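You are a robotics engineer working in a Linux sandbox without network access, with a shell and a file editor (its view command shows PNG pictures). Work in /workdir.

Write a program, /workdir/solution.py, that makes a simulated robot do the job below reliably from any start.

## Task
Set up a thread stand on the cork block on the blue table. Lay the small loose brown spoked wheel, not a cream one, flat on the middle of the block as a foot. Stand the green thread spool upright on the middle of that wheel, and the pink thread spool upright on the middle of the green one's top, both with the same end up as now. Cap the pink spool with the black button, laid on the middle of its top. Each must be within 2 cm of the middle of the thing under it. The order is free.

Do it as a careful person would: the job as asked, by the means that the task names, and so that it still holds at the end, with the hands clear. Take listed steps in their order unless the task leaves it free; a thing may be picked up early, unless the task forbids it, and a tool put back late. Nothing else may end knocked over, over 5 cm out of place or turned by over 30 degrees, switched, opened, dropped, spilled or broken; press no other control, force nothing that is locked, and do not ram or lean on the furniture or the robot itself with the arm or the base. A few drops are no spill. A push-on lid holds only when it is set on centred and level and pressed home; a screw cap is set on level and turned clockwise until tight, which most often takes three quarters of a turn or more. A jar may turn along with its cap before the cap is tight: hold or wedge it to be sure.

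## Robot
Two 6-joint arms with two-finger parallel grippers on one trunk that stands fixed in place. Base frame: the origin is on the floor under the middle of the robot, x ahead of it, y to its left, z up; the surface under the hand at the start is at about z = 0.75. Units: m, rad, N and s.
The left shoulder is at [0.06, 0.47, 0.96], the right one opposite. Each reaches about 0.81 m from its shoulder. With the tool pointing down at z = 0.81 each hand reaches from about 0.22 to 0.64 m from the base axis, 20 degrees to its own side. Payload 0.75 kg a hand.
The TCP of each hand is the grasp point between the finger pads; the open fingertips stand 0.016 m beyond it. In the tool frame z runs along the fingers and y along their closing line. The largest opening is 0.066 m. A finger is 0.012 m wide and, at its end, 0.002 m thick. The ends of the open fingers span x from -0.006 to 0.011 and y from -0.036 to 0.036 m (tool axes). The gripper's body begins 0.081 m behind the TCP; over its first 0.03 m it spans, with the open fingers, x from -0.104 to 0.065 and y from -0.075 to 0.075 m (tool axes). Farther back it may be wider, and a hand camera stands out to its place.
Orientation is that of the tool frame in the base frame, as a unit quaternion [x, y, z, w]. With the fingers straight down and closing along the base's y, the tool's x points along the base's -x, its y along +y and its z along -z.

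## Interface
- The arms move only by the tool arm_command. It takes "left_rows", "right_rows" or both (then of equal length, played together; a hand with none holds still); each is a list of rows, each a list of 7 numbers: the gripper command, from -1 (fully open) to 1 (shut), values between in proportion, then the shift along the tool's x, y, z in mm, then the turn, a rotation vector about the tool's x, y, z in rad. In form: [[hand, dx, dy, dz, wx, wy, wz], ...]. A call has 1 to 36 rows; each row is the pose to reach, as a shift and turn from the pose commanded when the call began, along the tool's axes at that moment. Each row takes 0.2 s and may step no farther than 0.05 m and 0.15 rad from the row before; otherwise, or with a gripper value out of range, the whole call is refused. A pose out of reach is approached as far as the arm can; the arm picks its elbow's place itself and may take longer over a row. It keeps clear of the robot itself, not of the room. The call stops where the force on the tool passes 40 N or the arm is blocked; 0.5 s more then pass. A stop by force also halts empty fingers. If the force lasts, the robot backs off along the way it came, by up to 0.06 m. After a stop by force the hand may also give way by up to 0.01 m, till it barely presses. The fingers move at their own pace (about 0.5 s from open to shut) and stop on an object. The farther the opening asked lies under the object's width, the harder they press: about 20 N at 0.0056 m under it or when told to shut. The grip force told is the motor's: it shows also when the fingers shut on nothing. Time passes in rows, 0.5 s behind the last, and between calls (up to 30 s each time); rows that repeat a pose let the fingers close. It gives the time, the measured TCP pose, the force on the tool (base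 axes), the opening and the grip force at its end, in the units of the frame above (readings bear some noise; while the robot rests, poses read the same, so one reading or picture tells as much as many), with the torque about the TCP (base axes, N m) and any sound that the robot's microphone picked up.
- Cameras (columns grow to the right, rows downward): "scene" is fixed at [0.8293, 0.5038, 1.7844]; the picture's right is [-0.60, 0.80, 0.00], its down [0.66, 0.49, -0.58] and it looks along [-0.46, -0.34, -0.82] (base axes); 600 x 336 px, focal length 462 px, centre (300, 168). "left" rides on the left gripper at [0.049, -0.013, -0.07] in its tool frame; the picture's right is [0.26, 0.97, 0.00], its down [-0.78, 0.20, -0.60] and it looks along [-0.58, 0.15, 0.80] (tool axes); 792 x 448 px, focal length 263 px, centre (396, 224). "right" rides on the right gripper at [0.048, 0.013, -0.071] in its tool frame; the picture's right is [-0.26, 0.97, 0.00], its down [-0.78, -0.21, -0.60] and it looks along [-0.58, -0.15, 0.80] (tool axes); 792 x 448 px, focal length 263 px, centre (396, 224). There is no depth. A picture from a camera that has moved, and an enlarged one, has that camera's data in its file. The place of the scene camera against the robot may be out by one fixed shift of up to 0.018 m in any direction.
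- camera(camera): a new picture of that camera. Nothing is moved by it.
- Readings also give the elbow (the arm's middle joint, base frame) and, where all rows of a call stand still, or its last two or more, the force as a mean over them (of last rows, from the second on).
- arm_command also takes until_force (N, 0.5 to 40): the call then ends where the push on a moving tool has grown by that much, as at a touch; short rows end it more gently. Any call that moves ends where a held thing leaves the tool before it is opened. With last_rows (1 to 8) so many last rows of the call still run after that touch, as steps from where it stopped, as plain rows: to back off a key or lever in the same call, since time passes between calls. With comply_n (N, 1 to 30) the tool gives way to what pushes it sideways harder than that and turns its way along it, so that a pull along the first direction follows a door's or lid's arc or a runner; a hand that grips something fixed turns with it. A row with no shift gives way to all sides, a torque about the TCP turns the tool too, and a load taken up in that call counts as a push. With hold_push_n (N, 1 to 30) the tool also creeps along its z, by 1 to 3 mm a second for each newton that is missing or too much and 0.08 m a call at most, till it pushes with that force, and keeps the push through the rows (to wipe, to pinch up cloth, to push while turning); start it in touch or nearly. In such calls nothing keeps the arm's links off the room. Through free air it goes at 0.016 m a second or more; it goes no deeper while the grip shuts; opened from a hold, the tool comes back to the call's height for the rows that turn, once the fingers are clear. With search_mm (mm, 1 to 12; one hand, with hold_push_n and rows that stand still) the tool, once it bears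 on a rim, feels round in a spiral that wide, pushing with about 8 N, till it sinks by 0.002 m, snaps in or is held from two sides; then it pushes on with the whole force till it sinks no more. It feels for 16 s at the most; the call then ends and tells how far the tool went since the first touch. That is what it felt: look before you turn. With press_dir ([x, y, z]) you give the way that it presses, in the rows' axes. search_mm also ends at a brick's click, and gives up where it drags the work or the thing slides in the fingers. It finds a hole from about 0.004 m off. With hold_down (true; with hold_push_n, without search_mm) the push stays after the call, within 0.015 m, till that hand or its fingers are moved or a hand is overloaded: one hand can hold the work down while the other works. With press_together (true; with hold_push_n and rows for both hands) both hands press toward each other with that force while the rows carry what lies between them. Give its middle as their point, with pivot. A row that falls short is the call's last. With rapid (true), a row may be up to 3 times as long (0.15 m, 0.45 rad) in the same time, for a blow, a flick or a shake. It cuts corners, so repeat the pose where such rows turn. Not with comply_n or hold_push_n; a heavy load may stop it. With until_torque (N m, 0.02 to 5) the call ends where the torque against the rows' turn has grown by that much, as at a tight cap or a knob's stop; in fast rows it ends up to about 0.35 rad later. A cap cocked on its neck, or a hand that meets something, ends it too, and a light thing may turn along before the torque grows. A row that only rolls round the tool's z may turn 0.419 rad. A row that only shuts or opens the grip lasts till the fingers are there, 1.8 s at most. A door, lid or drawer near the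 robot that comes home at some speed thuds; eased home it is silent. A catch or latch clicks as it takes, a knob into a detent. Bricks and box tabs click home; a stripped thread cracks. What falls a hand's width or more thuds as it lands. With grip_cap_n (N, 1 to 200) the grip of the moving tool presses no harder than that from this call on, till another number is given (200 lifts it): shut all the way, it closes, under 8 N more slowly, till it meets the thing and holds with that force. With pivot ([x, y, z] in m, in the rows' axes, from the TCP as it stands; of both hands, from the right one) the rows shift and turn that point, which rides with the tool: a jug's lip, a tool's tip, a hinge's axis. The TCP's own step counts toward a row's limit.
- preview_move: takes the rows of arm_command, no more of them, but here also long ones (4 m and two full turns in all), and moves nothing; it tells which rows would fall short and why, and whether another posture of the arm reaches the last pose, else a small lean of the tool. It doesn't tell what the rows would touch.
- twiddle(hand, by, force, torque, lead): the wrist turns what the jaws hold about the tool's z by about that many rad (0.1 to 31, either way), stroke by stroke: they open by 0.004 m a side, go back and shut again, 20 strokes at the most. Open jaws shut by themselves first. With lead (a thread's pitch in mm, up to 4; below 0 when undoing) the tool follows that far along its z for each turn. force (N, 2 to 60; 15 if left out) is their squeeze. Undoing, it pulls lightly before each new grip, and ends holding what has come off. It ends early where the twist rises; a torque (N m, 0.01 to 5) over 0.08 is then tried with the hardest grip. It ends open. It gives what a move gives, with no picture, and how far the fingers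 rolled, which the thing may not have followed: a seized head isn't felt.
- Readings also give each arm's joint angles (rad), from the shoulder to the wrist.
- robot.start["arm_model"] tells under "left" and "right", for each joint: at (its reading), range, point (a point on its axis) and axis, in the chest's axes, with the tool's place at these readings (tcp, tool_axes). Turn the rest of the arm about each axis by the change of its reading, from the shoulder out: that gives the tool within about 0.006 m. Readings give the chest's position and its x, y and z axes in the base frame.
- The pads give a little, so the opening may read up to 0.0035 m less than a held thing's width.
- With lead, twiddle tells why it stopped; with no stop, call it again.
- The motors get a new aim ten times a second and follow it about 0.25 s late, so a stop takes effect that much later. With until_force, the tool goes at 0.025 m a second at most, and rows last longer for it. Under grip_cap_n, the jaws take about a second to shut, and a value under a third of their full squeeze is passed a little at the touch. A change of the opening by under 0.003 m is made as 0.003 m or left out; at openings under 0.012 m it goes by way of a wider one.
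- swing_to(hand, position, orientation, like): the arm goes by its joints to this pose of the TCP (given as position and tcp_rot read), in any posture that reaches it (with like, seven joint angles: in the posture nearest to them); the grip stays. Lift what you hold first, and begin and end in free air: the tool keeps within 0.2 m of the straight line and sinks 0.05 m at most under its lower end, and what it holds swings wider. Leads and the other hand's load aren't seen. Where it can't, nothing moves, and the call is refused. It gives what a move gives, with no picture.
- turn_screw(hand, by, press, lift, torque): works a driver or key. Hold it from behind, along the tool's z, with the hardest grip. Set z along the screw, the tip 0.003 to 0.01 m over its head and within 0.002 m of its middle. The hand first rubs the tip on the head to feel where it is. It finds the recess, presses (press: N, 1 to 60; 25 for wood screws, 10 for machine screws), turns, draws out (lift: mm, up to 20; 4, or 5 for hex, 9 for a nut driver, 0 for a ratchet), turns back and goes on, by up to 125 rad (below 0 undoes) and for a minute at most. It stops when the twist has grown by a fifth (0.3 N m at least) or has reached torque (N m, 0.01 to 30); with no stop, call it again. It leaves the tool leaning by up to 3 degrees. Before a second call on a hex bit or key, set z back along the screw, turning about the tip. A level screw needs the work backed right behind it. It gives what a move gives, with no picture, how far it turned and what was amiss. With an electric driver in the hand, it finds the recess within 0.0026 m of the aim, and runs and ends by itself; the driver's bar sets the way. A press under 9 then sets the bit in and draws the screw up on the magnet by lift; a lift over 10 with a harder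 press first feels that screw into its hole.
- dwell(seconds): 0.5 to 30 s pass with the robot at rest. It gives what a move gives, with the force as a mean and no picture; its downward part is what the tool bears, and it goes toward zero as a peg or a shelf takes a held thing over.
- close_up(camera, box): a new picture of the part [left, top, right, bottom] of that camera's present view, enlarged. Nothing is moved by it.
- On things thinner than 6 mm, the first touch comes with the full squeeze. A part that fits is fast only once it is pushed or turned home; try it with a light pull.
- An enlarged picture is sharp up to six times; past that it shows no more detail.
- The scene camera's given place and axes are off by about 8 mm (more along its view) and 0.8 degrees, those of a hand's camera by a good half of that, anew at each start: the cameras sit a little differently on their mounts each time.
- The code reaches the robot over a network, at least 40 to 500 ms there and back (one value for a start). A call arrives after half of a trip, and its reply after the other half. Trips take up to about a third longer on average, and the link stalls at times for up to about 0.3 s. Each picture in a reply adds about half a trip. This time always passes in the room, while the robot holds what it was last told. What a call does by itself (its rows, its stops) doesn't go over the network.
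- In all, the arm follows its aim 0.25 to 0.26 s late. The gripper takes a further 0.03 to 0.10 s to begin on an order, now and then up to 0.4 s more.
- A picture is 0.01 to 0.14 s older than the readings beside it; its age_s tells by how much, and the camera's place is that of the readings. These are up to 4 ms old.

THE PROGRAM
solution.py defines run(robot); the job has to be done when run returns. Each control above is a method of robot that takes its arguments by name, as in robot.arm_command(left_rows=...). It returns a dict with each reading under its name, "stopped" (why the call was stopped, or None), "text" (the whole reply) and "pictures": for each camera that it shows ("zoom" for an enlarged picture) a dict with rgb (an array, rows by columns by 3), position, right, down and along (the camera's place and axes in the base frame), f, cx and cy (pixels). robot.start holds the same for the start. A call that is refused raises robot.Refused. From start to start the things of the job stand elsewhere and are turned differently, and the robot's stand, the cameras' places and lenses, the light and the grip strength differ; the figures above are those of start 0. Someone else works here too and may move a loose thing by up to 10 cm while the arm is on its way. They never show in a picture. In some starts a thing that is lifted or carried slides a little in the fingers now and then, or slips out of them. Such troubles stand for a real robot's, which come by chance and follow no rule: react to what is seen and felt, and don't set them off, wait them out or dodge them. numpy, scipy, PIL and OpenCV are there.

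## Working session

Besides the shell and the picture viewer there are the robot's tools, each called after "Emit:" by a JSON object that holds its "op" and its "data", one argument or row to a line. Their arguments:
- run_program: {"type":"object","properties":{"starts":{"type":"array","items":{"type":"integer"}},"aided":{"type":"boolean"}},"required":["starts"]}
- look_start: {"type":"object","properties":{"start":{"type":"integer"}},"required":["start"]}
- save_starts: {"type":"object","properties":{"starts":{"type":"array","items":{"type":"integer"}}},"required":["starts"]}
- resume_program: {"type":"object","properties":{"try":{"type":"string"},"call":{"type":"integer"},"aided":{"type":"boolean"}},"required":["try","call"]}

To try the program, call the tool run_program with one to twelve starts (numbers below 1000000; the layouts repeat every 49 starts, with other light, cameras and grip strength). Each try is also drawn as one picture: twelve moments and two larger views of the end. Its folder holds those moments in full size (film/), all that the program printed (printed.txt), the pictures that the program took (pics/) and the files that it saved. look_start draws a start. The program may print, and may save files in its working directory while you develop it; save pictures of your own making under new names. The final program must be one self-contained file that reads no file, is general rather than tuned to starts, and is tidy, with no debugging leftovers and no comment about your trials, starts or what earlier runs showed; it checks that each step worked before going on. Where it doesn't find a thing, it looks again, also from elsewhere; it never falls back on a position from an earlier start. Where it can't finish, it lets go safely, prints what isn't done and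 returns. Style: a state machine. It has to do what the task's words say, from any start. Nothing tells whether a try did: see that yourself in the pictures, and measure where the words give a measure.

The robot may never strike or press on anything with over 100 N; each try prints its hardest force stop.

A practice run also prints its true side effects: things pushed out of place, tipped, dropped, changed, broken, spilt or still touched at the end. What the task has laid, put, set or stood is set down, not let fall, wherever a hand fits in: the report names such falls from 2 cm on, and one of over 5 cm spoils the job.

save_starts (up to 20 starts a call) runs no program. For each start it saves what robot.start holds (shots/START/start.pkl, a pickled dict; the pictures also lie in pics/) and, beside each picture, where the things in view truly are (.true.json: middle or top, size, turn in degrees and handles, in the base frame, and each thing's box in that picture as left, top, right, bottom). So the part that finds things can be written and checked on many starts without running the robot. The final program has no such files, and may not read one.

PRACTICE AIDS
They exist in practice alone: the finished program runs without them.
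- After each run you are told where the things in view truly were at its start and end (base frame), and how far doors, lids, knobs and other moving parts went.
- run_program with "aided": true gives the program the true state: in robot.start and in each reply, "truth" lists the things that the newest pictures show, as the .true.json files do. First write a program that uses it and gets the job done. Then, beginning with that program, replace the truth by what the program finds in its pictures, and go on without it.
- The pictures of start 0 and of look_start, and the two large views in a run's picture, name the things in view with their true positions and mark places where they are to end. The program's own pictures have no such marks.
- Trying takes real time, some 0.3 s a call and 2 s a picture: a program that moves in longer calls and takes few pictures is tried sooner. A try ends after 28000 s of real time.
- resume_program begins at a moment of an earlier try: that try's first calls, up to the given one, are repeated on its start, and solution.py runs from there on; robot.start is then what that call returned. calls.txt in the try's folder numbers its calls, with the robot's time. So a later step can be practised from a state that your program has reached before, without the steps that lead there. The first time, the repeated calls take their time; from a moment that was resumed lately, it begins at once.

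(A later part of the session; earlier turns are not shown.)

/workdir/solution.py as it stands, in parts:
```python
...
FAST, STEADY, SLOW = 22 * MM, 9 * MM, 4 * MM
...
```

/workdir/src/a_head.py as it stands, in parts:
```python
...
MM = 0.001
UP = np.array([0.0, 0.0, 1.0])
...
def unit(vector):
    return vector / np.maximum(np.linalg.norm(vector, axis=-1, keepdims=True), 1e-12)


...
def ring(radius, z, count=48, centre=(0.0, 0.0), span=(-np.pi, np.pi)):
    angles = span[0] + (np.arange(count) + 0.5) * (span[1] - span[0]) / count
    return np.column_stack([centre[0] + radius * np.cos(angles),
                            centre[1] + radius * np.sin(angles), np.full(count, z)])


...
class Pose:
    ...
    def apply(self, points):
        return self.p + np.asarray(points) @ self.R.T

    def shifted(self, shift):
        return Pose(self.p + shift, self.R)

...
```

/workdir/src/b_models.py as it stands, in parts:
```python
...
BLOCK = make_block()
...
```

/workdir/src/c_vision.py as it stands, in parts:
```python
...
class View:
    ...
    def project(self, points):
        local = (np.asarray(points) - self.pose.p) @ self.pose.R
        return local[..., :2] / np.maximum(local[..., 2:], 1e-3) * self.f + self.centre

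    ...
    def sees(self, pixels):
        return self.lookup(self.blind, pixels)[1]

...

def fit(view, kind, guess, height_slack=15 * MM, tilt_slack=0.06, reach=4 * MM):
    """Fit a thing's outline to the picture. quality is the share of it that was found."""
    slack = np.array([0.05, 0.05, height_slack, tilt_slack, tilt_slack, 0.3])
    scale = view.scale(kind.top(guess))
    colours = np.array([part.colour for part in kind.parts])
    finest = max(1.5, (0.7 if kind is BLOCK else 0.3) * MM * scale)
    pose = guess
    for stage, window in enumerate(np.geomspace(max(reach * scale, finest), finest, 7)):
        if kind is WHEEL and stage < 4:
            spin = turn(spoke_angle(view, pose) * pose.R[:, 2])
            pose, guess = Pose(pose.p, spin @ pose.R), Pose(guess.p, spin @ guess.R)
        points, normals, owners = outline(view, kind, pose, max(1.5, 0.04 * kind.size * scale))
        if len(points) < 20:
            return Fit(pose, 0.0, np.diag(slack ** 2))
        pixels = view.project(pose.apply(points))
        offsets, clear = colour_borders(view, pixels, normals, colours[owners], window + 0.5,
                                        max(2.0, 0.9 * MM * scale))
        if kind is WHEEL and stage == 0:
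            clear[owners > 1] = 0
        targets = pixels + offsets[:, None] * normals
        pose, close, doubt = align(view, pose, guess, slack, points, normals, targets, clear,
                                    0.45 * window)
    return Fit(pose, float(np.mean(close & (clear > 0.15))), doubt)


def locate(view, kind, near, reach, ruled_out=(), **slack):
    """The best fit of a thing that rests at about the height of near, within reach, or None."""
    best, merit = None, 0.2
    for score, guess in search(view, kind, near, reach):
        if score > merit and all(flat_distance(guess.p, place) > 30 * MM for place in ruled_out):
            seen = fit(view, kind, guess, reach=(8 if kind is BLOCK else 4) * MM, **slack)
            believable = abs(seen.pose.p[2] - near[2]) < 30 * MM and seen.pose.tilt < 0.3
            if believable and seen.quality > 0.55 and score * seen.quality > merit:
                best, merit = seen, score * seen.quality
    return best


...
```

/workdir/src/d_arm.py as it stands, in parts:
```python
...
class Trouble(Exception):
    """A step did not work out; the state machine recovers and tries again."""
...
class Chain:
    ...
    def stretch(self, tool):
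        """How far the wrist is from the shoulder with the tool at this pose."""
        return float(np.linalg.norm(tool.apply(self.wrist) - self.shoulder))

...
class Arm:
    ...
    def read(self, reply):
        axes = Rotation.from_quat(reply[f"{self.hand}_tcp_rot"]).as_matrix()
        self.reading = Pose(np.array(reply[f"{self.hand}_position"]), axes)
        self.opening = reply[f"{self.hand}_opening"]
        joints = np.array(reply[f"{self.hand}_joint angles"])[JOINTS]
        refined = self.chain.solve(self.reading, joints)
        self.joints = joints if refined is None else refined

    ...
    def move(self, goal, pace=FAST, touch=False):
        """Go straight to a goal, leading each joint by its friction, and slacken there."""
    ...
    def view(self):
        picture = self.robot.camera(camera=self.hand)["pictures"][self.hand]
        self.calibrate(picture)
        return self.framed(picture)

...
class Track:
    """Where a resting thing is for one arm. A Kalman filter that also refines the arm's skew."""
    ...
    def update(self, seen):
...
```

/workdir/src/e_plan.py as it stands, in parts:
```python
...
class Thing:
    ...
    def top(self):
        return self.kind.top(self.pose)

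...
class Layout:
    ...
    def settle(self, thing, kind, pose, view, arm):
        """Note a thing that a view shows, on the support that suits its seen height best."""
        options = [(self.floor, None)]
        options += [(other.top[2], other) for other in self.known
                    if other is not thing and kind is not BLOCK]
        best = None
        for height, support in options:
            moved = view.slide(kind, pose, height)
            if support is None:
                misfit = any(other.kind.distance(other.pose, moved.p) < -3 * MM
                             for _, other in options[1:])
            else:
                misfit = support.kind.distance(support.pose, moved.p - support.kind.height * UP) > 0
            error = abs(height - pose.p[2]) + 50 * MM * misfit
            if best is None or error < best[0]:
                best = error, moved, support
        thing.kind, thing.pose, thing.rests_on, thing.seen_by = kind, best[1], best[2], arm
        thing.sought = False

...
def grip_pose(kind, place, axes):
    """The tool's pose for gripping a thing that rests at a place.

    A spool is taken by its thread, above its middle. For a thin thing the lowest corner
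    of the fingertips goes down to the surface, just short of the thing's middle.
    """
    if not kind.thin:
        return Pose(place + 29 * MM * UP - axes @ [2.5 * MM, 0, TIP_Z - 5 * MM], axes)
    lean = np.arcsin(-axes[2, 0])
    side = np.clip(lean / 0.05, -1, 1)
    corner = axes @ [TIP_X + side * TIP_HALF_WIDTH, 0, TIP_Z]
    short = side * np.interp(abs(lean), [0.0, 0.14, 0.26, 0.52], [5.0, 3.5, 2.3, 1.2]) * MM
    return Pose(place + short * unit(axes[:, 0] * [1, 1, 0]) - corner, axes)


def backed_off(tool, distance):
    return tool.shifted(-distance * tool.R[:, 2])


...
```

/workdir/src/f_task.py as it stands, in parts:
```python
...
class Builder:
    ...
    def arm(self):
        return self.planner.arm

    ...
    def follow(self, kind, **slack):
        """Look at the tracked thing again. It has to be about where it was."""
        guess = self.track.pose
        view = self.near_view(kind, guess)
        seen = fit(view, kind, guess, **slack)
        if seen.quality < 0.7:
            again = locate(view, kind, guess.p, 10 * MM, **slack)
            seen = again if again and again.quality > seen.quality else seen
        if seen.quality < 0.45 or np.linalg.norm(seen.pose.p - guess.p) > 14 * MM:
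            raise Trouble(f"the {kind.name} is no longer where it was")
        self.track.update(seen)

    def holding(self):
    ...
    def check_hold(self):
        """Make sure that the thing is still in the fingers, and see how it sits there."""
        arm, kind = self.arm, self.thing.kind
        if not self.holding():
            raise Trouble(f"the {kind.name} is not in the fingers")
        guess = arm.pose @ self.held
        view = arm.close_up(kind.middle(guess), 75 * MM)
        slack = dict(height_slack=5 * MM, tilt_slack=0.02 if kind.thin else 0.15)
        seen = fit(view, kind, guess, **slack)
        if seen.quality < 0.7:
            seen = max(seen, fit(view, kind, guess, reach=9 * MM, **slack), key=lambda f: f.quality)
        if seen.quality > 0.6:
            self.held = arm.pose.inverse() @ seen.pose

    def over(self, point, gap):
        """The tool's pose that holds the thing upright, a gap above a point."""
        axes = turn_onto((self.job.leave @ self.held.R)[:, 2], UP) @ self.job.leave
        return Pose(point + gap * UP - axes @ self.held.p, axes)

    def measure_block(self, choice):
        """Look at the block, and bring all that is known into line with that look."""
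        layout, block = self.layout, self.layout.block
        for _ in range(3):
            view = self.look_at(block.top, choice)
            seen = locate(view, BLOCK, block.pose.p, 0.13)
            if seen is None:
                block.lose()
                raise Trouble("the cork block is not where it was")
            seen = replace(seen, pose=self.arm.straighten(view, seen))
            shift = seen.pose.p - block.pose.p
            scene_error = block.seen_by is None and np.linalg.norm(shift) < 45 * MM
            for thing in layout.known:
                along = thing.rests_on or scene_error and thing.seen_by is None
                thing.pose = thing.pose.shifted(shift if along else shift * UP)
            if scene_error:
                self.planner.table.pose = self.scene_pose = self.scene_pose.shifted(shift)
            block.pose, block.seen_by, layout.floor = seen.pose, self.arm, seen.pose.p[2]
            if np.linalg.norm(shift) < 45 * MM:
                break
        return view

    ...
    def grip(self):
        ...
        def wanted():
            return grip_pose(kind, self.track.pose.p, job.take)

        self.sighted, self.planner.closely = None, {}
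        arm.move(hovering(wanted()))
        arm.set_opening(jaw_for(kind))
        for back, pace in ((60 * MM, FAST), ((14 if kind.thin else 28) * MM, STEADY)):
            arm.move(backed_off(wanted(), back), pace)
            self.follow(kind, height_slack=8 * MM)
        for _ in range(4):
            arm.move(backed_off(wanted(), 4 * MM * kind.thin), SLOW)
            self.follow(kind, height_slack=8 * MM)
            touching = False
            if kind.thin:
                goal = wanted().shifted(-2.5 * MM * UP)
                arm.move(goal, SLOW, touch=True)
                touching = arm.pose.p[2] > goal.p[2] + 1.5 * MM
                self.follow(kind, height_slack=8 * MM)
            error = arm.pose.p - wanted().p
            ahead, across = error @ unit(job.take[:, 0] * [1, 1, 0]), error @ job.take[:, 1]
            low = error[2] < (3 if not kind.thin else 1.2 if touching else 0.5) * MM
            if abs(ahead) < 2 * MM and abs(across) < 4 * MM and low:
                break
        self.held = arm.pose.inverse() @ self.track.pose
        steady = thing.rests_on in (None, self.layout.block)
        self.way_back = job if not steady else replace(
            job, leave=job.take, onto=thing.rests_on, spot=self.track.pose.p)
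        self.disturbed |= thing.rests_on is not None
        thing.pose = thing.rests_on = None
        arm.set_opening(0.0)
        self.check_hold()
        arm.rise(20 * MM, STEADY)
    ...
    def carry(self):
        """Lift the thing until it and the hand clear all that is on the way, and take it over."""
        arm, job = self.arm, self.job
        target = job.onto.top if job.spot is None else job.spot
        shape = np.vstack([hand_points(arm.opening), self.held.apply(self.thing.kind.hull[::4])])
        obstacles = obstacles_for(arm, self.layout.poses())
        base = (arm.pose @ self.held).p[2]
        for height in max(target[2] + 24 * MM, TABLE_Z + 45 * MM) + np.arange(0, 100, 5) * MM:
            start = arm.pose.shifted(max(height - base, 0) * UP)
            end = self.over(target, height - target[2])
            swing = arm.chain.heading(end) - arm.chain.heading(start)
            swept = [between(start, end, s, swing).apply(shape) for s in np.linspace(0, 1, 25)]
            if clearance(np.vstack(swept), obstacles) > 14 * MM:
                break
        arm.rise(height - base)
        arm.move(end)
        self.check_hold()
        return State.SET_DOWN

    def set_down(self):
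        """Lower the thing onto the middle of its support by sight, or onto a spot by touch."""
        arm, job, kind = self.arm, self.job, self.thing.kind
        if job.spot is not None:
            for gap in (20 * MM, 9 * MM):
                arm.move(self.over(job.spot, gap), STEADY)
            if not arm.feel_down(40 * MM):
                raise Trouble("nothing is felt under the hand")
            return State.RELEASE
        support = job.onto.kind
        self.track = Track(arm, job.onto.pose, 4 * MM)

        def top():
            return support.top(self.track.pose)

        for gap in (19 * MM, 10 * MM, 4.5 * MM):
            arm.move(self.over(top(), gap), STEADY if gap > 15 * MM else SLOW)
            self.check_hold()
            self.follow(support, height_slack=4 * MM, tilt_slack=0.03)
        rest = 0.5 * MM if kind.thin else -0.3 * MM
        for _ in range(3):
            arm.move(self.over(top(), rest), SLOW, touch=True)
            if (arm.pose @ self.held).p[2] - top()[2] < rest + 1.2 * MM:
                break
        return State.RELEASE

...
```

View /workdir/view/m0.png

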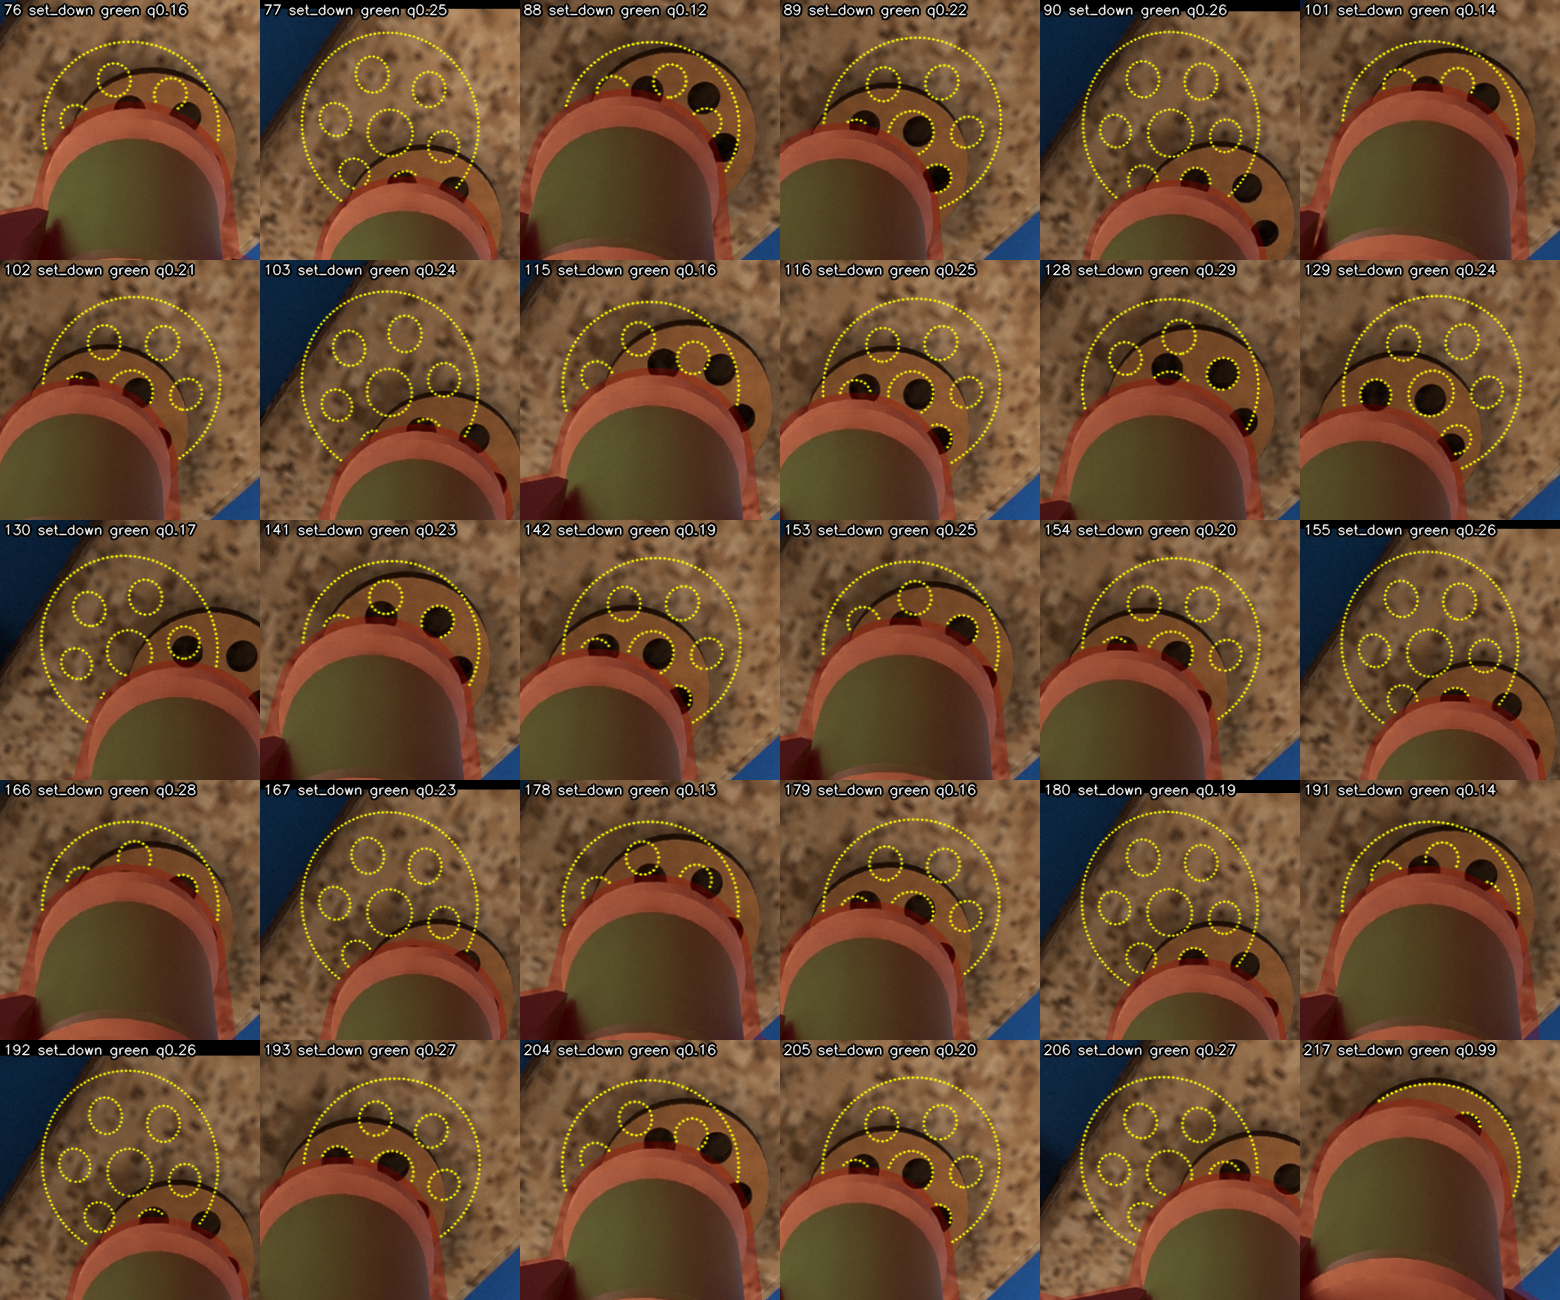

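```bash
cd /workdir && python - <<'E'
p='src/c_vision.py'; s=open(p).read()
s=s.replace('''def fit(view, kind, guess, height_slack=15 * MM, tilt_slack=0.06, reach=4 * MM):
    """Fit a thing's outline to the picture. quality is the share of it that was found."""
    slack = np.array([0.05, 0.05, height_slack, tilt_slack, tilt_slack, 0.3])
    scale = view.scale(kind.top(guess))
    colours = np.array([part.colour for part in kind.parts])
    finest = max(1.5, (0.7 if kind is BLOCK else 0.3) * MM * scale)
''','''def fit(view, kind, guess, height_slack=15 * MM, tilt_slack=0.06, reach=4 * MM):
    """Fit a thing's outline to the picture. quality is the share of it that was found."""
    slack = np.array([0.05, 0.05, height_slack, tilt_slack, tilt_slack, 0.3])
    scale = view.scale(kind.top(guess))
    colours = np.array([part.colour for part in kind.parts])
    if kind is BLOCK:
        scale *= 2
    finest = max(1.5, 0.3 * MM * scale)
''') if False else s
s=s.replace('''    finest = max(1.5, (0.7 if kind is BLOCK else 0.3) * MM * scale)
    pose = guess
    for stage, window in enumerate(np.geomspace(max(reach * scale, finest), finest, 7)):''','''    coarse = 2.2 if kind is BLOCK else 1.0
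    finest = max(1.5, 0.3 * MM * coarse * scale)
    pose = guess
    for stage, window in enumerate(np.geomspace(max(reach * coarse * scale, finest), finest, 7)):''')
s=s.replace('''def locate(view, kind, near, reach, ruled_out=(), **slack):''','''def fit_around(view, kind, guess, plane, **slack):
    """The best fit from a guess or, if that is poor, from guesses around it in a plane."""
    best = fit(view, kind, guess, **slack)
    for radius, count in ((6 * MM, 6), (12 * MM, 12)):
        if best.quality < 0.7:
            shifts = ring(radius, 0.0, count)[:, :2] @ plane
            others = [fit(view, kind, guess.shifted(shift), **slack) for shift in shifts]
            best = max(best, *others, key=lambda seen: seen.quality - 0.1 * (seen is not best))
    return best


def locate(view, kind, near, reach, ruled_out=(), **slack):''')
s=s.replace("seen = fit(view, kind, guess, reach=(8 if kind is BLOCK else 4) * MM, **slack)","seen = fit(view, kind, guess, **slack)")
open(p,'w').write(s)

p='src/e_plan.py'; s=open(p).read()
s=s.replace("np.interp(abs(lean), [0.0, 0.14, 0.26, 0.52], [5.0, 3.5, 2.3, 1.2]) * MM","np.interp(abs(lean), [0.0, 0.14, 0.26, 0.66], [5.0, 3.5, 2.3, 0.6]) * MM")
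s=s.replace('''        thing.kind, thing.pose, thing.rests_on, thing.seen_by = kind, best[1], best[2], arm
''','''        if thing is self.block and thing.lost_at is not None:
            for other in self.known:
                if other.rests_on:
                    other.pose = other.pose.shifted(best[1].p - thing.lost_at)
        thing.kind, thing.pose, thing.rests_on, thing.seen_by = kind, best[1], best[2], arm
''')
open(p,'w').write(s)

p='src/f_task.py'; s=open(p).read()
s=s.replace('''        seen = fit(view, kind, guess, **slack)
        if seen.quality < 0.7:
            again = locate(view, kind, guess.p, 10 * MM, **slack)
            seen = again if again and again.quality > seen.quality else seen
        if seen.quality < 0.45 or np.linalg.norm(seen.pose.p - guess.p) > 14 * MM:
            raise Trouble(f"the {kind.name} is no longer where it was")
        self.track.update(seen)
''','''        if view.sees(view.project(guess.apply(kind.hull))).mean() < 0.15:
            return
        seen = fit_around(view, kind, guess, np.eye(3)[:2], **slack)
        if seen.quality < 0.5 or np.linalg.norm(seen.pose.p - guess.p) > 18 * MM:
            raise Trouble(f"the {kind.name} is no longer where it was")
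        self.track.update(seen)
''')
s=s.replace('''"""Look at the tracked thing again. It has to be about where it was."""''','''"""Look at the tracked thing again, unless the hand hides it. It has to be still there."""''')
s=s.replace('''        slack = dict(height_slack=5 * MM, tilt_slack=0.02 if kind.thin else 0.15)
        seen = fit(view, kind, guess, **slack)
        if seen.quality < 0.7:
            seen = max(seen, fit(view, kind, guess, reach=9 * MM, **slack), key=lambda f: f.quality)
''','''        seen = fit_around(view, kind, guess, arm.pose.R.T[::2], height_slack=5 * MM,
                          tilt_slack=0.02 if kind.thin else 0.15)
''')
s=s.replace('''    def measure_block(self, choice):''','''    def beside(self, point, gap):
        """Like over, but as far ahead as it takes for the camera to see past the held thing."""
        tool = self.over(point, gap)
        ahead = -unit(tool.R[:, 0] * [1, 1, 0])
        sight = point + gap * UP - (tool @ self.arm.mount).p
        slant = (sight @ ahead - self.thing.kind.radius) / -sight[2]
        shift = max(0.0, self.thing.kind.radius + 18 * MM - gap * slant) * ahead
        poses = (tool.shifted(share * shift) for share in (1.0, 0.7, 0.4))
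        return next((pose for pose in poses if self.arm.chain.stretch(pose) < 0.57), tool)

    def measure_block(self, choice):''')
s=s.replace('''        for _ in range(4):
            arm.move(backed_off(wanted(), 4 * MM * kind.thin), SLOW)
            self.follow(kind, height_slack=8 * MM)
            touching = False
            if kind.thin:
                goal = wanted().shifted(-2.5 * MM * UP)
                arm.move(goal, SLOW, touch=True)
                touching = arm.pose.p[2] > goal.p[2] + 1.5 * MM
                self.follow(kind, height_slack=8 * MM)
            error = arm.pose.p - wanted().p
            ahead, across = error @ unit(job.take[:, 0] * [1, 1, 0]), error @ job.take[:, 1]
            low = error[2] < (3 if not kind.thin else 1.2 if touching else 0.5) * MM
            if abs(ahead) < 2 * MM and abs(across) < 4 * MM and low:
                break
''','''        press = -2.5 * MM * UP
        for _ in range(4):
            arm.move(backed_off(wanted(), 4 * MM * kind.thin), SLOW)
            self.follow(kind, height_slack=8 * MM)
            touching = False
            if kind.thin:
                goal = wanted().shifted(press)
                arm.move(goal, SLOW, touch=True)
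                touching = arm.pose.p[2] > goal.p[2] + 1.5 * MM
                self.follow(kind, height_slack=8 * MM)
            error = arm.pose.p - wanted().p
            ahead, across = error @ unit(job.take[:, 0] * [1, 1, 0]), error @ job.take[:, 1]
            low = error[2] < (3 if not kind.thin else 1.2 if touching else 0.5) * MM
            if abs(ahead) < 2 * MM and abs(across) < 4 * MM and low:
                break
            press = press - 0.7 * error * [1, 1, 0]
''')
s=s.replace('''            end = self.over(target, height - target[2])
''','''            end = (self.over if job.spot is not None else self.beside)(target, height - target[2])
''')
s=s.replace('''        for gap in (19 * MM, 10 * MM, 4.5 * MM):
            arm.move(self.over(top(), gap), STEADY if gap > 15 * MM else SLOW)
''','''        self.follow(support, height_slack=6 * MM, tilt_slack=0.03)
        for gap in (17 * MM, 9 * MM, 4.5 * MM):
            arm.move(self.over(top(), gap), STEADY if gap > 15 * MM else SLOW)
''')
s=s.replace("self.track = Track(arm, job.onto.pose, 4 * MM)","self.track = Track(arm, job.onto.pose, 6 * MM)")
open(p,'w').write(s)
E
./build.sh
```

```text
1690 solution.py
```

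Emit:
{"op": "run_program", "data": {
  "starts": [2,9,13,5,19,23,30,39]
}}

```text
start 2: the program ran to its end; ended at 333 s after 204 calls; force stops 0; side effects: none; picture: runs/010_start2/film.png
truly, at the start (base frame, m): spare wheel middle [0.299, -0.1, 0.751], turned 134.0 degrees; sanding block middle [0.397, 0.165, 0.765], turned -128.0 degrees; thread spool middle [0.25, 0.055, 0.771], turned -68.0 degrees; thread spool middle [0.4, -0.084, 0.771], turned 103.0 degrees; button middle [0.533, 0.027, 0.752], turned 128.0 degrees; front bumper middle [0.436, 0.262, 0.751], turned 33.0 degrees; rear bumper middle [0.429, 0.302, 0.751], turned -4.0 degrees; axle bar middle [0.497, 0.257, 0.751], turned -35.0 degrees; hub disc middle [0.475, 0.294, 0.751], turned -87.0 degrees; hub disc middle [0.426, 0.332, 0.751], turned 20.0 degrees; nose panel middle [0.511, 0.284, 0.751], turned -56.0 degrees; side panel middle [0.421, 0.407, 0.807], turned 63.0 degrees; dashboard middle [0.442, 0.359, 0.751], turned -64.0 degrees; spoked wheel middle [0.556, 0.228, 0.751], turned 51.0 degrees; seat side middle [0.543, 0.294, 0.751], turned -23.0 degrees; console rib middle [0.46, 0.374, 0.751], turned -54.0 degrees
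truly, at the end (base frame, m): spare wheel middle [0.396, 0.165, 0.781], turned -171.0 degrees; sanding block middle [0.395, 0.165, 0.765], turned -128.0 degrees; thread spool middle [0.396, 0.163, 0.804], turned -30.0 degrees; thread spool middle [0.396, 0.163, 0.847], turned 105.0 degrees; button middle [0.395, 0.163, 0.87], turned 127.0 degrees; side panel middle [0.421, 0.407, 0.807], turned 63.0 degrees; windscreen frame middle [0.4, 0.427, 0.789], turned 153.0 degrees; wing mirror middle [0.337, 0.463, 0.751], turned 85.0 degrees; spent plywood sheet middle [0.244, 0.562, 0.751], turned 52.0 degrees; boot lid middle [0.389, 0.501, 0.757], turned -29.0 degrees; bonnet middle [0.396, 0.492, 0.76], turned -44.0 degrees; bulkhead middle [0.431, 0.428, 0.78], turned 153.0 degrees; belly plate middle [0.388, 0.491, 0.751], turned -33.0 degrees; roof panel middle [0.396, 0.497, 0.754], turned -13.0 degrees; side panel middle [0.406, 0.415, 0.757], turned 63.0 degrees; dashboard middle [0.442, 0.359, 0.751], turned -64.0 degrees
Off the middle: brown wheel 0.7 mm
Off the middle: brown wheel 0.7 mm, green spool 1.5 mm
Off the middle: brown wheel 0.7 mm, green spool 1.5 mm, pink spool 1.0 mm
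GRIP: the black button is not in the fingers
Off the middle: brown wheel 0.7 mm, green spool 1.6 mm, pink spool 0.4 mm
Off the middle: brown wheel 0.7 mm, green spool 1.6 mm, pink spool 0.5 mm, black button 1.4 mm
The thread stand is built.

start 9: the program ran to its end; ended at 295 s after 163 calls; force stops 0; side effects: none; picture: runs/010_start9/film.png
truly, at the start (base frame, m): spare wheel middle [0.226, 0.094, 0.751], turned 40.0 degrees; sanding block middle [0.306, 0.0, 0.765], turned -90.0 degrees; thread spool middle [0.264, 0.231, 0.771], turned -15.0 degrees; thread spool middle [0.245, -0.038, 0.771], turned 14.0 degrees; button middle [0.424, -0.069, 0.752], turned 125.0 degrees; front bumper middle [0.543, 0.327, 0.751], turned -12.0 degrees; rear bumper middle [0.567, 0.36, 0.751], turned -49.0 degrees; axle bar middle [0.583, 0.28, 0.751], turned -80.0 degrees; hub disc middle [0.594, 0.322, 0.751], turned -132.0 degrees; hub disc middle [0.586, 0.383, 0.751], turned -25.0 degrees; side panel middle [0.635, 0.44, 0.807], turned 18.0 degrees; nose panel middle [0.612, 0.29, 0.751], turned -101.0 degrees; dashboard middle [0.616, 0.391, 0.751], turned -109.0 degrees; spoked wheel middle [0.604, 0.218, 0.751], turned 6.0 degrees; seat side middle [0.642, 0.274, 0.751], turned -68.0 degrees; console rib middle [0.64, 0.39, 0.751], turned -99.0 degrees
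truly, at the end (base frame, m): spare wheel middle [0.305, 0.001, 0.781], turned 147.0 degrees; sanding block middle [0.306, 0.0, 0.765], turned -90.0 degrees; thread spool middle [0.305, 0.001, 0.804], turned 2.0 degrees; thread spool middle [0.305, 0.002, 0.847], turned 110.0 degrees; button middle [0.306, 0.002, 0.87], turned 137.0 degrees; kitchen scale tare button middle [0.534, -0.685, 0.909], slid to -0.0 (shut 0.0, open 0.002); button middle [0.296, -0.23, 0.752], turned -90.0 degrees; kitchen scale middle [0.62, -0.63, 0.899], turned -90.0 degrees; front bumper middle [0.543, 0.327, 0.751], turned -12.0 degrees; rear bumper middle [0.567, 0.36, 0.751], turned -49.0 degrees; side panel middle [0.635, 0.44, 0.807], turned 18.0 degrees; hub disc middle [0.586, 0.383, 0.751], turned -25.0 degrees
truly, parts that move: kitchen scale tare button slides from 0 (shut) to 2 (open) mm: -0 at the start, -0 to -0 on the way, -0 at the end
Off the middle: brown wheel 1.2 mm
Off the middle: brown wheel 1.2 mm, green spool 0.2 mm
Off the middle: brown wheel 1.2 mm, green spool 0.3 mm, pink spool 1.8 mm
Off the middle: brown wheel 1.2 mm, green spool 0.5 mm, pink spool 1.4 mm, black button 0.9 mm
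The thread stand is built.

start 13: the program ran to its end; ended at 320 s after 176 calls; force stops 0; side effects: none; picture: runs/010_start13/film.png
truly, at the start (base frame, m): spare wheel middle [0.249, -0.062, 0.751], turned 12.0 degrees; sanding block middle [0.516, 0.054, 0.765], turned 173.0 degrees; thread spool middle [0.422, 0.177, 0.771], turned -100.0 degrees; thread spool middle [0.342, -0.003, 0.771], turned -68.0 degrees; button middle [0.487, -0.018, 0.752], turned -17.0 degrees; button middle [0.4, -0.194, 0.752], turned -90.0 degrees; front bumper middle [0.543, 0.227, 0.751], turned -12.0 degrees; rear bumper middle [0.567, 0.26, 0.751], turned -49.0 degrees; axle bar middle [0.583, 0.18, 0.751], turned -80.0 degrees; hub disc middle [0.594, 0.222, 0.751], turned -132.0 degrees; hub disc middle [0.586, 0.283, 0.751], turned -25.0 degrees; side panel middle [0.635, 0.34, 0.807], turned 18.0 degrees; nose panel middle [0.612, 0.19, 0.751], turned -101.0 degrees; plywood sheet middle [0.625, -0.135, 0.751], turned -8.0 degrees; spoked wheel middle [0.604, 0.118, 0.751], turned 6.0 degrees; dashboard middle [0.616, 0.291, 0.751], turned -109.0 degrees
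truly, at the end (base frame, m): spare wheel middle [0.515, 0.054, 0.781], turned 86.0 degrees; sanding block middle [0.516, 0.054, 0.765], turned 173.0 degrees; thread spool middle [0.516, 0.054, 0.804], turned -118.0 degrees; thread spool middle [0.516, 0.054, 0.847], turned -52.0 degrees; button middle [0.517, 0.055, 0.87], turned -55.0 degrees; button middle [0.4, -0.194, 0.752], turned -90.0 degrees; display base middle [0.555, -0.355, 0.756], turned -90.0 degrees
truly, parts that move: kitchen scale tare button slides from 0 (shut) to 2 (open) mm: -0 at the start, -0 to -0 on the way, -0 at the end
Off the middle: brown wheel 1.3 mm
Off the middle: brown wheel 1.3 mm, green spool 1.4 mm
Off the middle: brown wheel 1.3 mm, green spool 0.9 mm, pink spool 0.5 mm
Off the middle: brown wheel 1.3 mm, green spool 1.0 mm, pink spool 0.3 mm, black button 2.0 mm
The thread stand is built.

start 5: the program ran to its end; ended at 784 s after 372 calls; force stops 0; side effects: none; picture: runs/010_start5/film.png
truly, at the start (base frame, m): spare wheel middle [0.303, 0.026, 0.751], turned 174.0 degrees; sanding block middle [0.52, -0.021, 0.765], turned 60.0 degrees; thread spool middle [0.54, 0.096, 0.771], turned -179.0 degrees; thread spool middle [0.342, -0.09, 0.771], turned -17.0 degrees; button middle [0.52, -0.152, 0.752], turned -151.0 degrees; button middle [0.5, -0.227, 0.752], turned -90.0 degrees; display base middle [0.655, -0.155, 0.756], turned -90.0 degrees
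truly, at the end (base frame, m): spare wheel middle [0.517, -0.02, 0.781], turned 139.0 degrees; sanding block middle [0.52, -0.021, 0.765], turned 61.0 degrees; thread spool middle [0.54, 0.096, 0.771], turned -179.0 degrees; thread spool middle [0.342, -0.09, 0.771], turned -17.0 degrees; button middle [0.52, -0.152, 0.752], turned -151.0 degrees; kitchen scale tare button middle [0.634, -0.585, 0.909], slid to -0.0 (shut 0.0, open 0.002); button middle [0.5, -0.227, 0.752], turned -90.0 degrees
truly, parts that move: kitchen scale tare button slides from 0 (shut) to 2 (open) mm: -0 at the start, -0 to -0 on the way, -0 at the end
Off the middle: brown wheel 2.2 mm
GRIP: the green spool is no longer where it was
Off the middle: brown wheel 2.1 mm
GRIP: the green spool is no longer where it was
Off the middle: brown wheel 2.5 mm
GRIP: the green spool is no longer where it was
Off the middle: brown wheel 2.1 mm
GRIP: the green spool is no longer where it was
Off the middle: brown wheel 2.4 mm
GRIP: the green spool is no longer where it was
Off the middle: brown wheel 2.1 mm
GRIP: the green spool is no longer where it was
Off the middle: brown wheel 2.4 mm
GRIP: the green spool is no longer where it was
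Off the middle: brown wheel 2.4 mm
GRIP: the green spool is no longer where it was
Off the middle: brown wheel 2.4 mm
GRIP: the green spool is no longer where it was
Off the middle: brown wheel 2.6 mm
GRIP: the green spool is no longer where it was
Off the middle: brown wheel 2.1 mm
GRIP: the green spool is no longer where it was
Off the middle: brown wheel 2.4 mm
GRIP: the green spool is no longer where it was
Off the middle: brown wheel 2.4 mm
GRIP: the green spool is no longer where it was
Off the middle: brown wheel 2.3 mm
GRIP: the green spool is no longer where it was
Off the middle: brown wheel 2.2 mm
GRIP: the green spool is no longer where it was
Off the middle: brown wheel 2.3 mm
GRIP: the green spool is no longer where it was
Off the middle: brown wheel 2.4 mm
GRIP: the green spool is no longer where it was
Off the middle: brown wheel 2.2 mm
GRIP: the green spool is no longer where it was
Off the middle: brown wheel 2.4 mm
GRIP: the green spool is no longer where it was
Off the middle: brown wheel 2.2 mm
GRIP: the green spool is no longer where it was
Not done. Not in place: green spool, pink spool, black button

start 19: the program ran to its end; ended at 341 s after 187 calls; force stops 0; side effects: none; picture: runs/010_start19/film.png
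truly, at the start (base frame, m): spare wheel middle [0.289, 0.024, 0.751], turned -104.0 degrees; sanding block middle [0.516, 0.0, 0.765], turned -61.0 degrees; thread spool middle [0.44, 0.214, 0.771], turned -8.0 degrees; thread spool middle [0.51, -0.185, 0.771], turned -15.0 degrees; button middle [0.47, -0.24, 0.752], turned 150.0 degrees; button middle [0.45, -0.285, 0.752], turned -90.0 degrees; display base middle [0.605, -0.205, 0.756], turned -90.0 degrees
truly, at the end (base frame, m): spare wheel middle [0.515, 0.001, 0.781], turned -136.0 degrees; sanding block middle [0.516, 0.0, 0.765], turned -61.0 degrees; thread spool middle [0.515, 0.001, 0.804], turned -54.0 degrees; thread spool middle [0.515, 0.001, 0.847], turned -17.0 degrees; button middle [0.514, 0.001, 0.87], turned 139.0 degrees; kitchen scale tare button middle [0.584, -0.635, 0.909], slid to -0.0 (shut 0.0, open 0.002); button middle [0.45, -0.285, 0.752], turned -90.0 degrees; kitchen scale middle [0.67, -0.58, 0.899], turned -90.0 degrees; front bumper middle [0.593, 0.377, 0.751], turned -12.0 degrees
truly, parts that move: kitchen scale tare button slides from 0 (shut) to 2 (open) mm: -0 at the start, -0 to -0 on the way, -0 at the end
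Off the middle: brown wheel 1.4 mm
Off the middle: brown wheel 1.8 mm, green spool 1.0 mm
Off the middle: brown wheel 1.8 mm, green spool 1.2 mm, pink spool 1.0 mm
Off the middle: brown wheel 1.8 mm, green spool 1.2 mm, pink spool 0.7 mm, black button 1.4 mm
The thread stand is built.

start 23: the program ran to its end; ended at 495 s after 213 calls; force stops 0; side effects: none; picture: runs/010_start23/film.png
truly, at the start (base frame, m): spare wheel middle [0.293, 0.178, 0.751], turned 123.0 degrees; sanding block middle [0.539, -0.024, 0.765], turned -80.0 degrees; thread spool middle [0.522, 0.205, 0.771], turned 158.0 degrees; thread spool middle [0.328, -0.019, 0.771], turned 35.0 degrees; button middle [0.477, -0.061, 0.752], turned -95.0 degrees; button middle [0.45, -0.166, 0.752], turned -90.0 degrees; plywood sheet middle [0.675, -0.085, 0.751], turned -8.0 degrees; display base middle [0.605, -0.305, 0.756], turned -90.0 degrees; hub disc middle [0.716, -0.055, 0.751], turned -8.0 degrees; front bumper middle [0.593, 0.277, 0.751], turned -12.0 degrees
truly, at the end (base frame, m): spare wheel middle [0.539, -0.024, 0.781], turned -174.0 degrees; sanding block middle [0.539, -0.024, 0.765], turned -80.0 degrees; thread spool middle [0.54, -0.024, 0.804], turned 170.0 degrees; thread spool middle [0.538, -0.025, 0.847], turned -12.0 degrees; button middle [0.54, -0.025, 0.87], turned -95.0 degrees
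truly, parts that move: kitchen scale tare button slides from 0 (shut) to 2 (open) mm: -0 at the start, -0 to -0 on the way, -0 at the end
GRIP: the brown wheel is no longer where it was
GRIP: the brown wheel is no longer where it was
GRIP: the brown wheel is no longer where it was
Off the middle: brown wheel 0.5 mm
Off the middle: brown wheel 0.5 mm, green spool 0.4 mm
Off the middle: brown wheel 0.5 mm, green spool 1.5 mm, pink spool 2.2 mm
Off the middle: brown wheel 0.5 mm, green spool 1.6 mm, pink spool 1.8 mm, black button 0.9 mm
The thread stand is built.

start 30: the program ran to its end; ended at 334 s after 196 calls; force stops 0; side effects: none; picture: runs/010_start30/film.png
truly, at the start (base frame, m): spare wheel middle [0.312, -0.097, 0.751], turned 78.0 degrees; sanding block middle [0.46, 0.095, 0.765], turned 145.0 degrees; thread spool middle [0.273, 0.085, 0.771], turned 145.0 degrees; thread spool middle [0.433, -0.052, 0.771], turned 178.0 degrees; button middle [0.515, 0.014, 0.752], turned -75.0 degrees; button middle [0.597, -0.102, 0.752], turned -45.0 degrees; wood chip middle [0.392, 0.284, 0.751], turned -57.0 degrees; front bumper middle [0.365, 0.333, 0.751], turned 33.0 degrees; axle bar middle [0.426, 0.327, 0.751], turned -35.0 degrees; rear bumper middle [0.359, 0.373, 0.751], turned -4.0 degrees; spoked wheel middle [0.485, 0.298, 0.751], turned 51.0 degrees; hub disc middle [0.405, 0.365, 0.751], turned -87.0 degrees; nose panel middle [0.44, 0.355, 0.751], turned -56.0 degrees; hub disc middle [0.356, 0.402, 0.751], turned 20.0 degrees; seat side middle [0.472, 0.364, 0.751], turned -23.0 degrees; floor plate middle [0.492, 0.352, 0.754], turned -78.0 degrees
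truly, at the end (base frame, m): spare wheel middle [0.457, 0.098, 0.781], turned 101.0 degrees; sanding block middle [0.46, 0.095, 0.765], turned 145.0 degrees; thread spool middle [0.458, 0.096, 0.804], turned 162.0 degrees; thread spool middle [0.459, 0.096, 0.847], turned -172.0 degrees; button middle [0.457, 0.096, 0.87], turned -97.0 degrees; cross strip middle [0.505, 0.427, 0.758], turned -63.0 degrees; cross brace middle [0.501, 0.417, 0.753], turned -60.0 degrees; seat bar middle [0.51, 0.424, 0.751], turned 116.0 degrees; floor plate middle [0.492, 0.352, 0.754], turned -78.0 degrees; spoked wheel middle [0.515, 0.374, 0.751], turned 39.0 degrees; knock-out middle [0.479, 0.291, 0.751], turned 51.0 degrees; spoked wheel middle [0.485, 0.298, 0.751], turned 51.0 degrees; spoked wheel middle [0.519, 0.334, 0.751], turned 55.0 degrees; spoked wheel middle [0.544, 0.361, 0.751], turned 1.0 degrees; desk lamp middle [0.697, 0.541, 0.932], turned -45.0 degrees
Off the middle: brown wheel 5.1 mm
Off the middle: brown wheel 5.1 mm, green spool 0.8 mm
GRIP: the pink spool is no longer where it was
Off the middle: brown wheel 5.1 mm, green spool 1.7 mm
Off the middle: brown wheel 5.1 mm, green spool 1.7 mm, pink spool 1.0 mm
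Off the middle: brown wheel 5.1 mm, green spool 2.9 mm, pink spool 0.5 mm, black button 3.0 mm
The thread stand is built.

start 39: the program ran to its end; ended at 335 s after 158 calls; force stops 0; side effects: none; picture: runs/010_start39/film.png
truly, at the start (base frame, m): spare wheel middle [0.293, 0.061, 0.751], turned -7.0 degrees; sanding block middle [0.442, 0.088, 0.765], turned -116.0 degrees; thread spool middle [0.286, 0.179, 0.771], turned 65.0 degrees; thread spool middle [0.235, -0.025, 0.771], turned 140.0 degrees; button middle [0.392, -0.14, 0.752], turned -90.0 degrees; button middle [0.362, -0.23, 0.752], turned -90.0 degrees; front bumper middle [0.543, 0.327, 0.751], turned -12.0 degrees; axle bar middle [0.583, 0.28, 0.751], turned -80.0 degrees; spoked wheel middle [0.604, 0.218, 0.751], turned 6.0 degrees; rear bumper middle [0.567, 0.36, 0.751], turned -49.0 degrees; hub disc middle [0.594, 0.322, 0.751], turned -132.0 degrees; nose panel middle [0.612, 0.29, 0.751], turned -101.0 degrees; hub disc middle [0.586, 0.383, 0.751], turned -25.0 degrees; floor plate middle [0.647, 0.251, 0.754], turned -123.0 degrees; seat side middle [0.642, 0.274, 0.751], turned -68.0 degrees; spoked wheel middle [0.653, 0.219, 0.751], turned 10.0 degrees
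truly, at the end (base frame, m): spare wheel middle [0.441, 0.089, 0.781], turned 22.0 degrees; sanding block middle [0.442, 0.088, 0.765], turned -116.0 degrees; thread spool middle [0.441, 0.088, 0.804], turned 72.0 degrees; thread spool middle [0.44, 0.087, 0.847], turned -121.0 degrees; button middle [0.441, 0.088, 0.87], turned -73.0 degrees; kitchen scale tare button middle [0.534, -0.685, 0.909], slid to -0.0 (shut 0.0, open 0.002); button middle [0.362, -0.23, 0.752], turned -90.0 degrees; kitchen scale middle [0.62, -0.63, 0.899], turned -90.0 degrees; front bumper middle [0.543, 0.327, 0.751], turned -12.0 degrees; rear bumper middle [0.567, 0.36, 0.751], turned -49.0 degrees; wood chip middle [0.528, 0.274, 0.751], turned -102.0 degrees; hub disc middle [0.586, 0.383, 0.751], turned -25.0 degrees
truly, parts that move: kitchen scale tare button slides from 0 (shut) to 2 (open) mm: -0 at the start, -0 to -0 on the way, -0 at the end
Off the middle: brown wheel 0.4 mm
Off the middle: brown wheel 0.4 mm, green spool 0.9 mm
Off the middle: brown wheel 0.4 mm, green spool 0.7 mm, pink spool 1.1 mm
Off the middle: brown wheel 0.4 mm, green spool 0.7 mm, pink spool 1.7 mm, black button 1.7 mm
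The thread stand is built.
```

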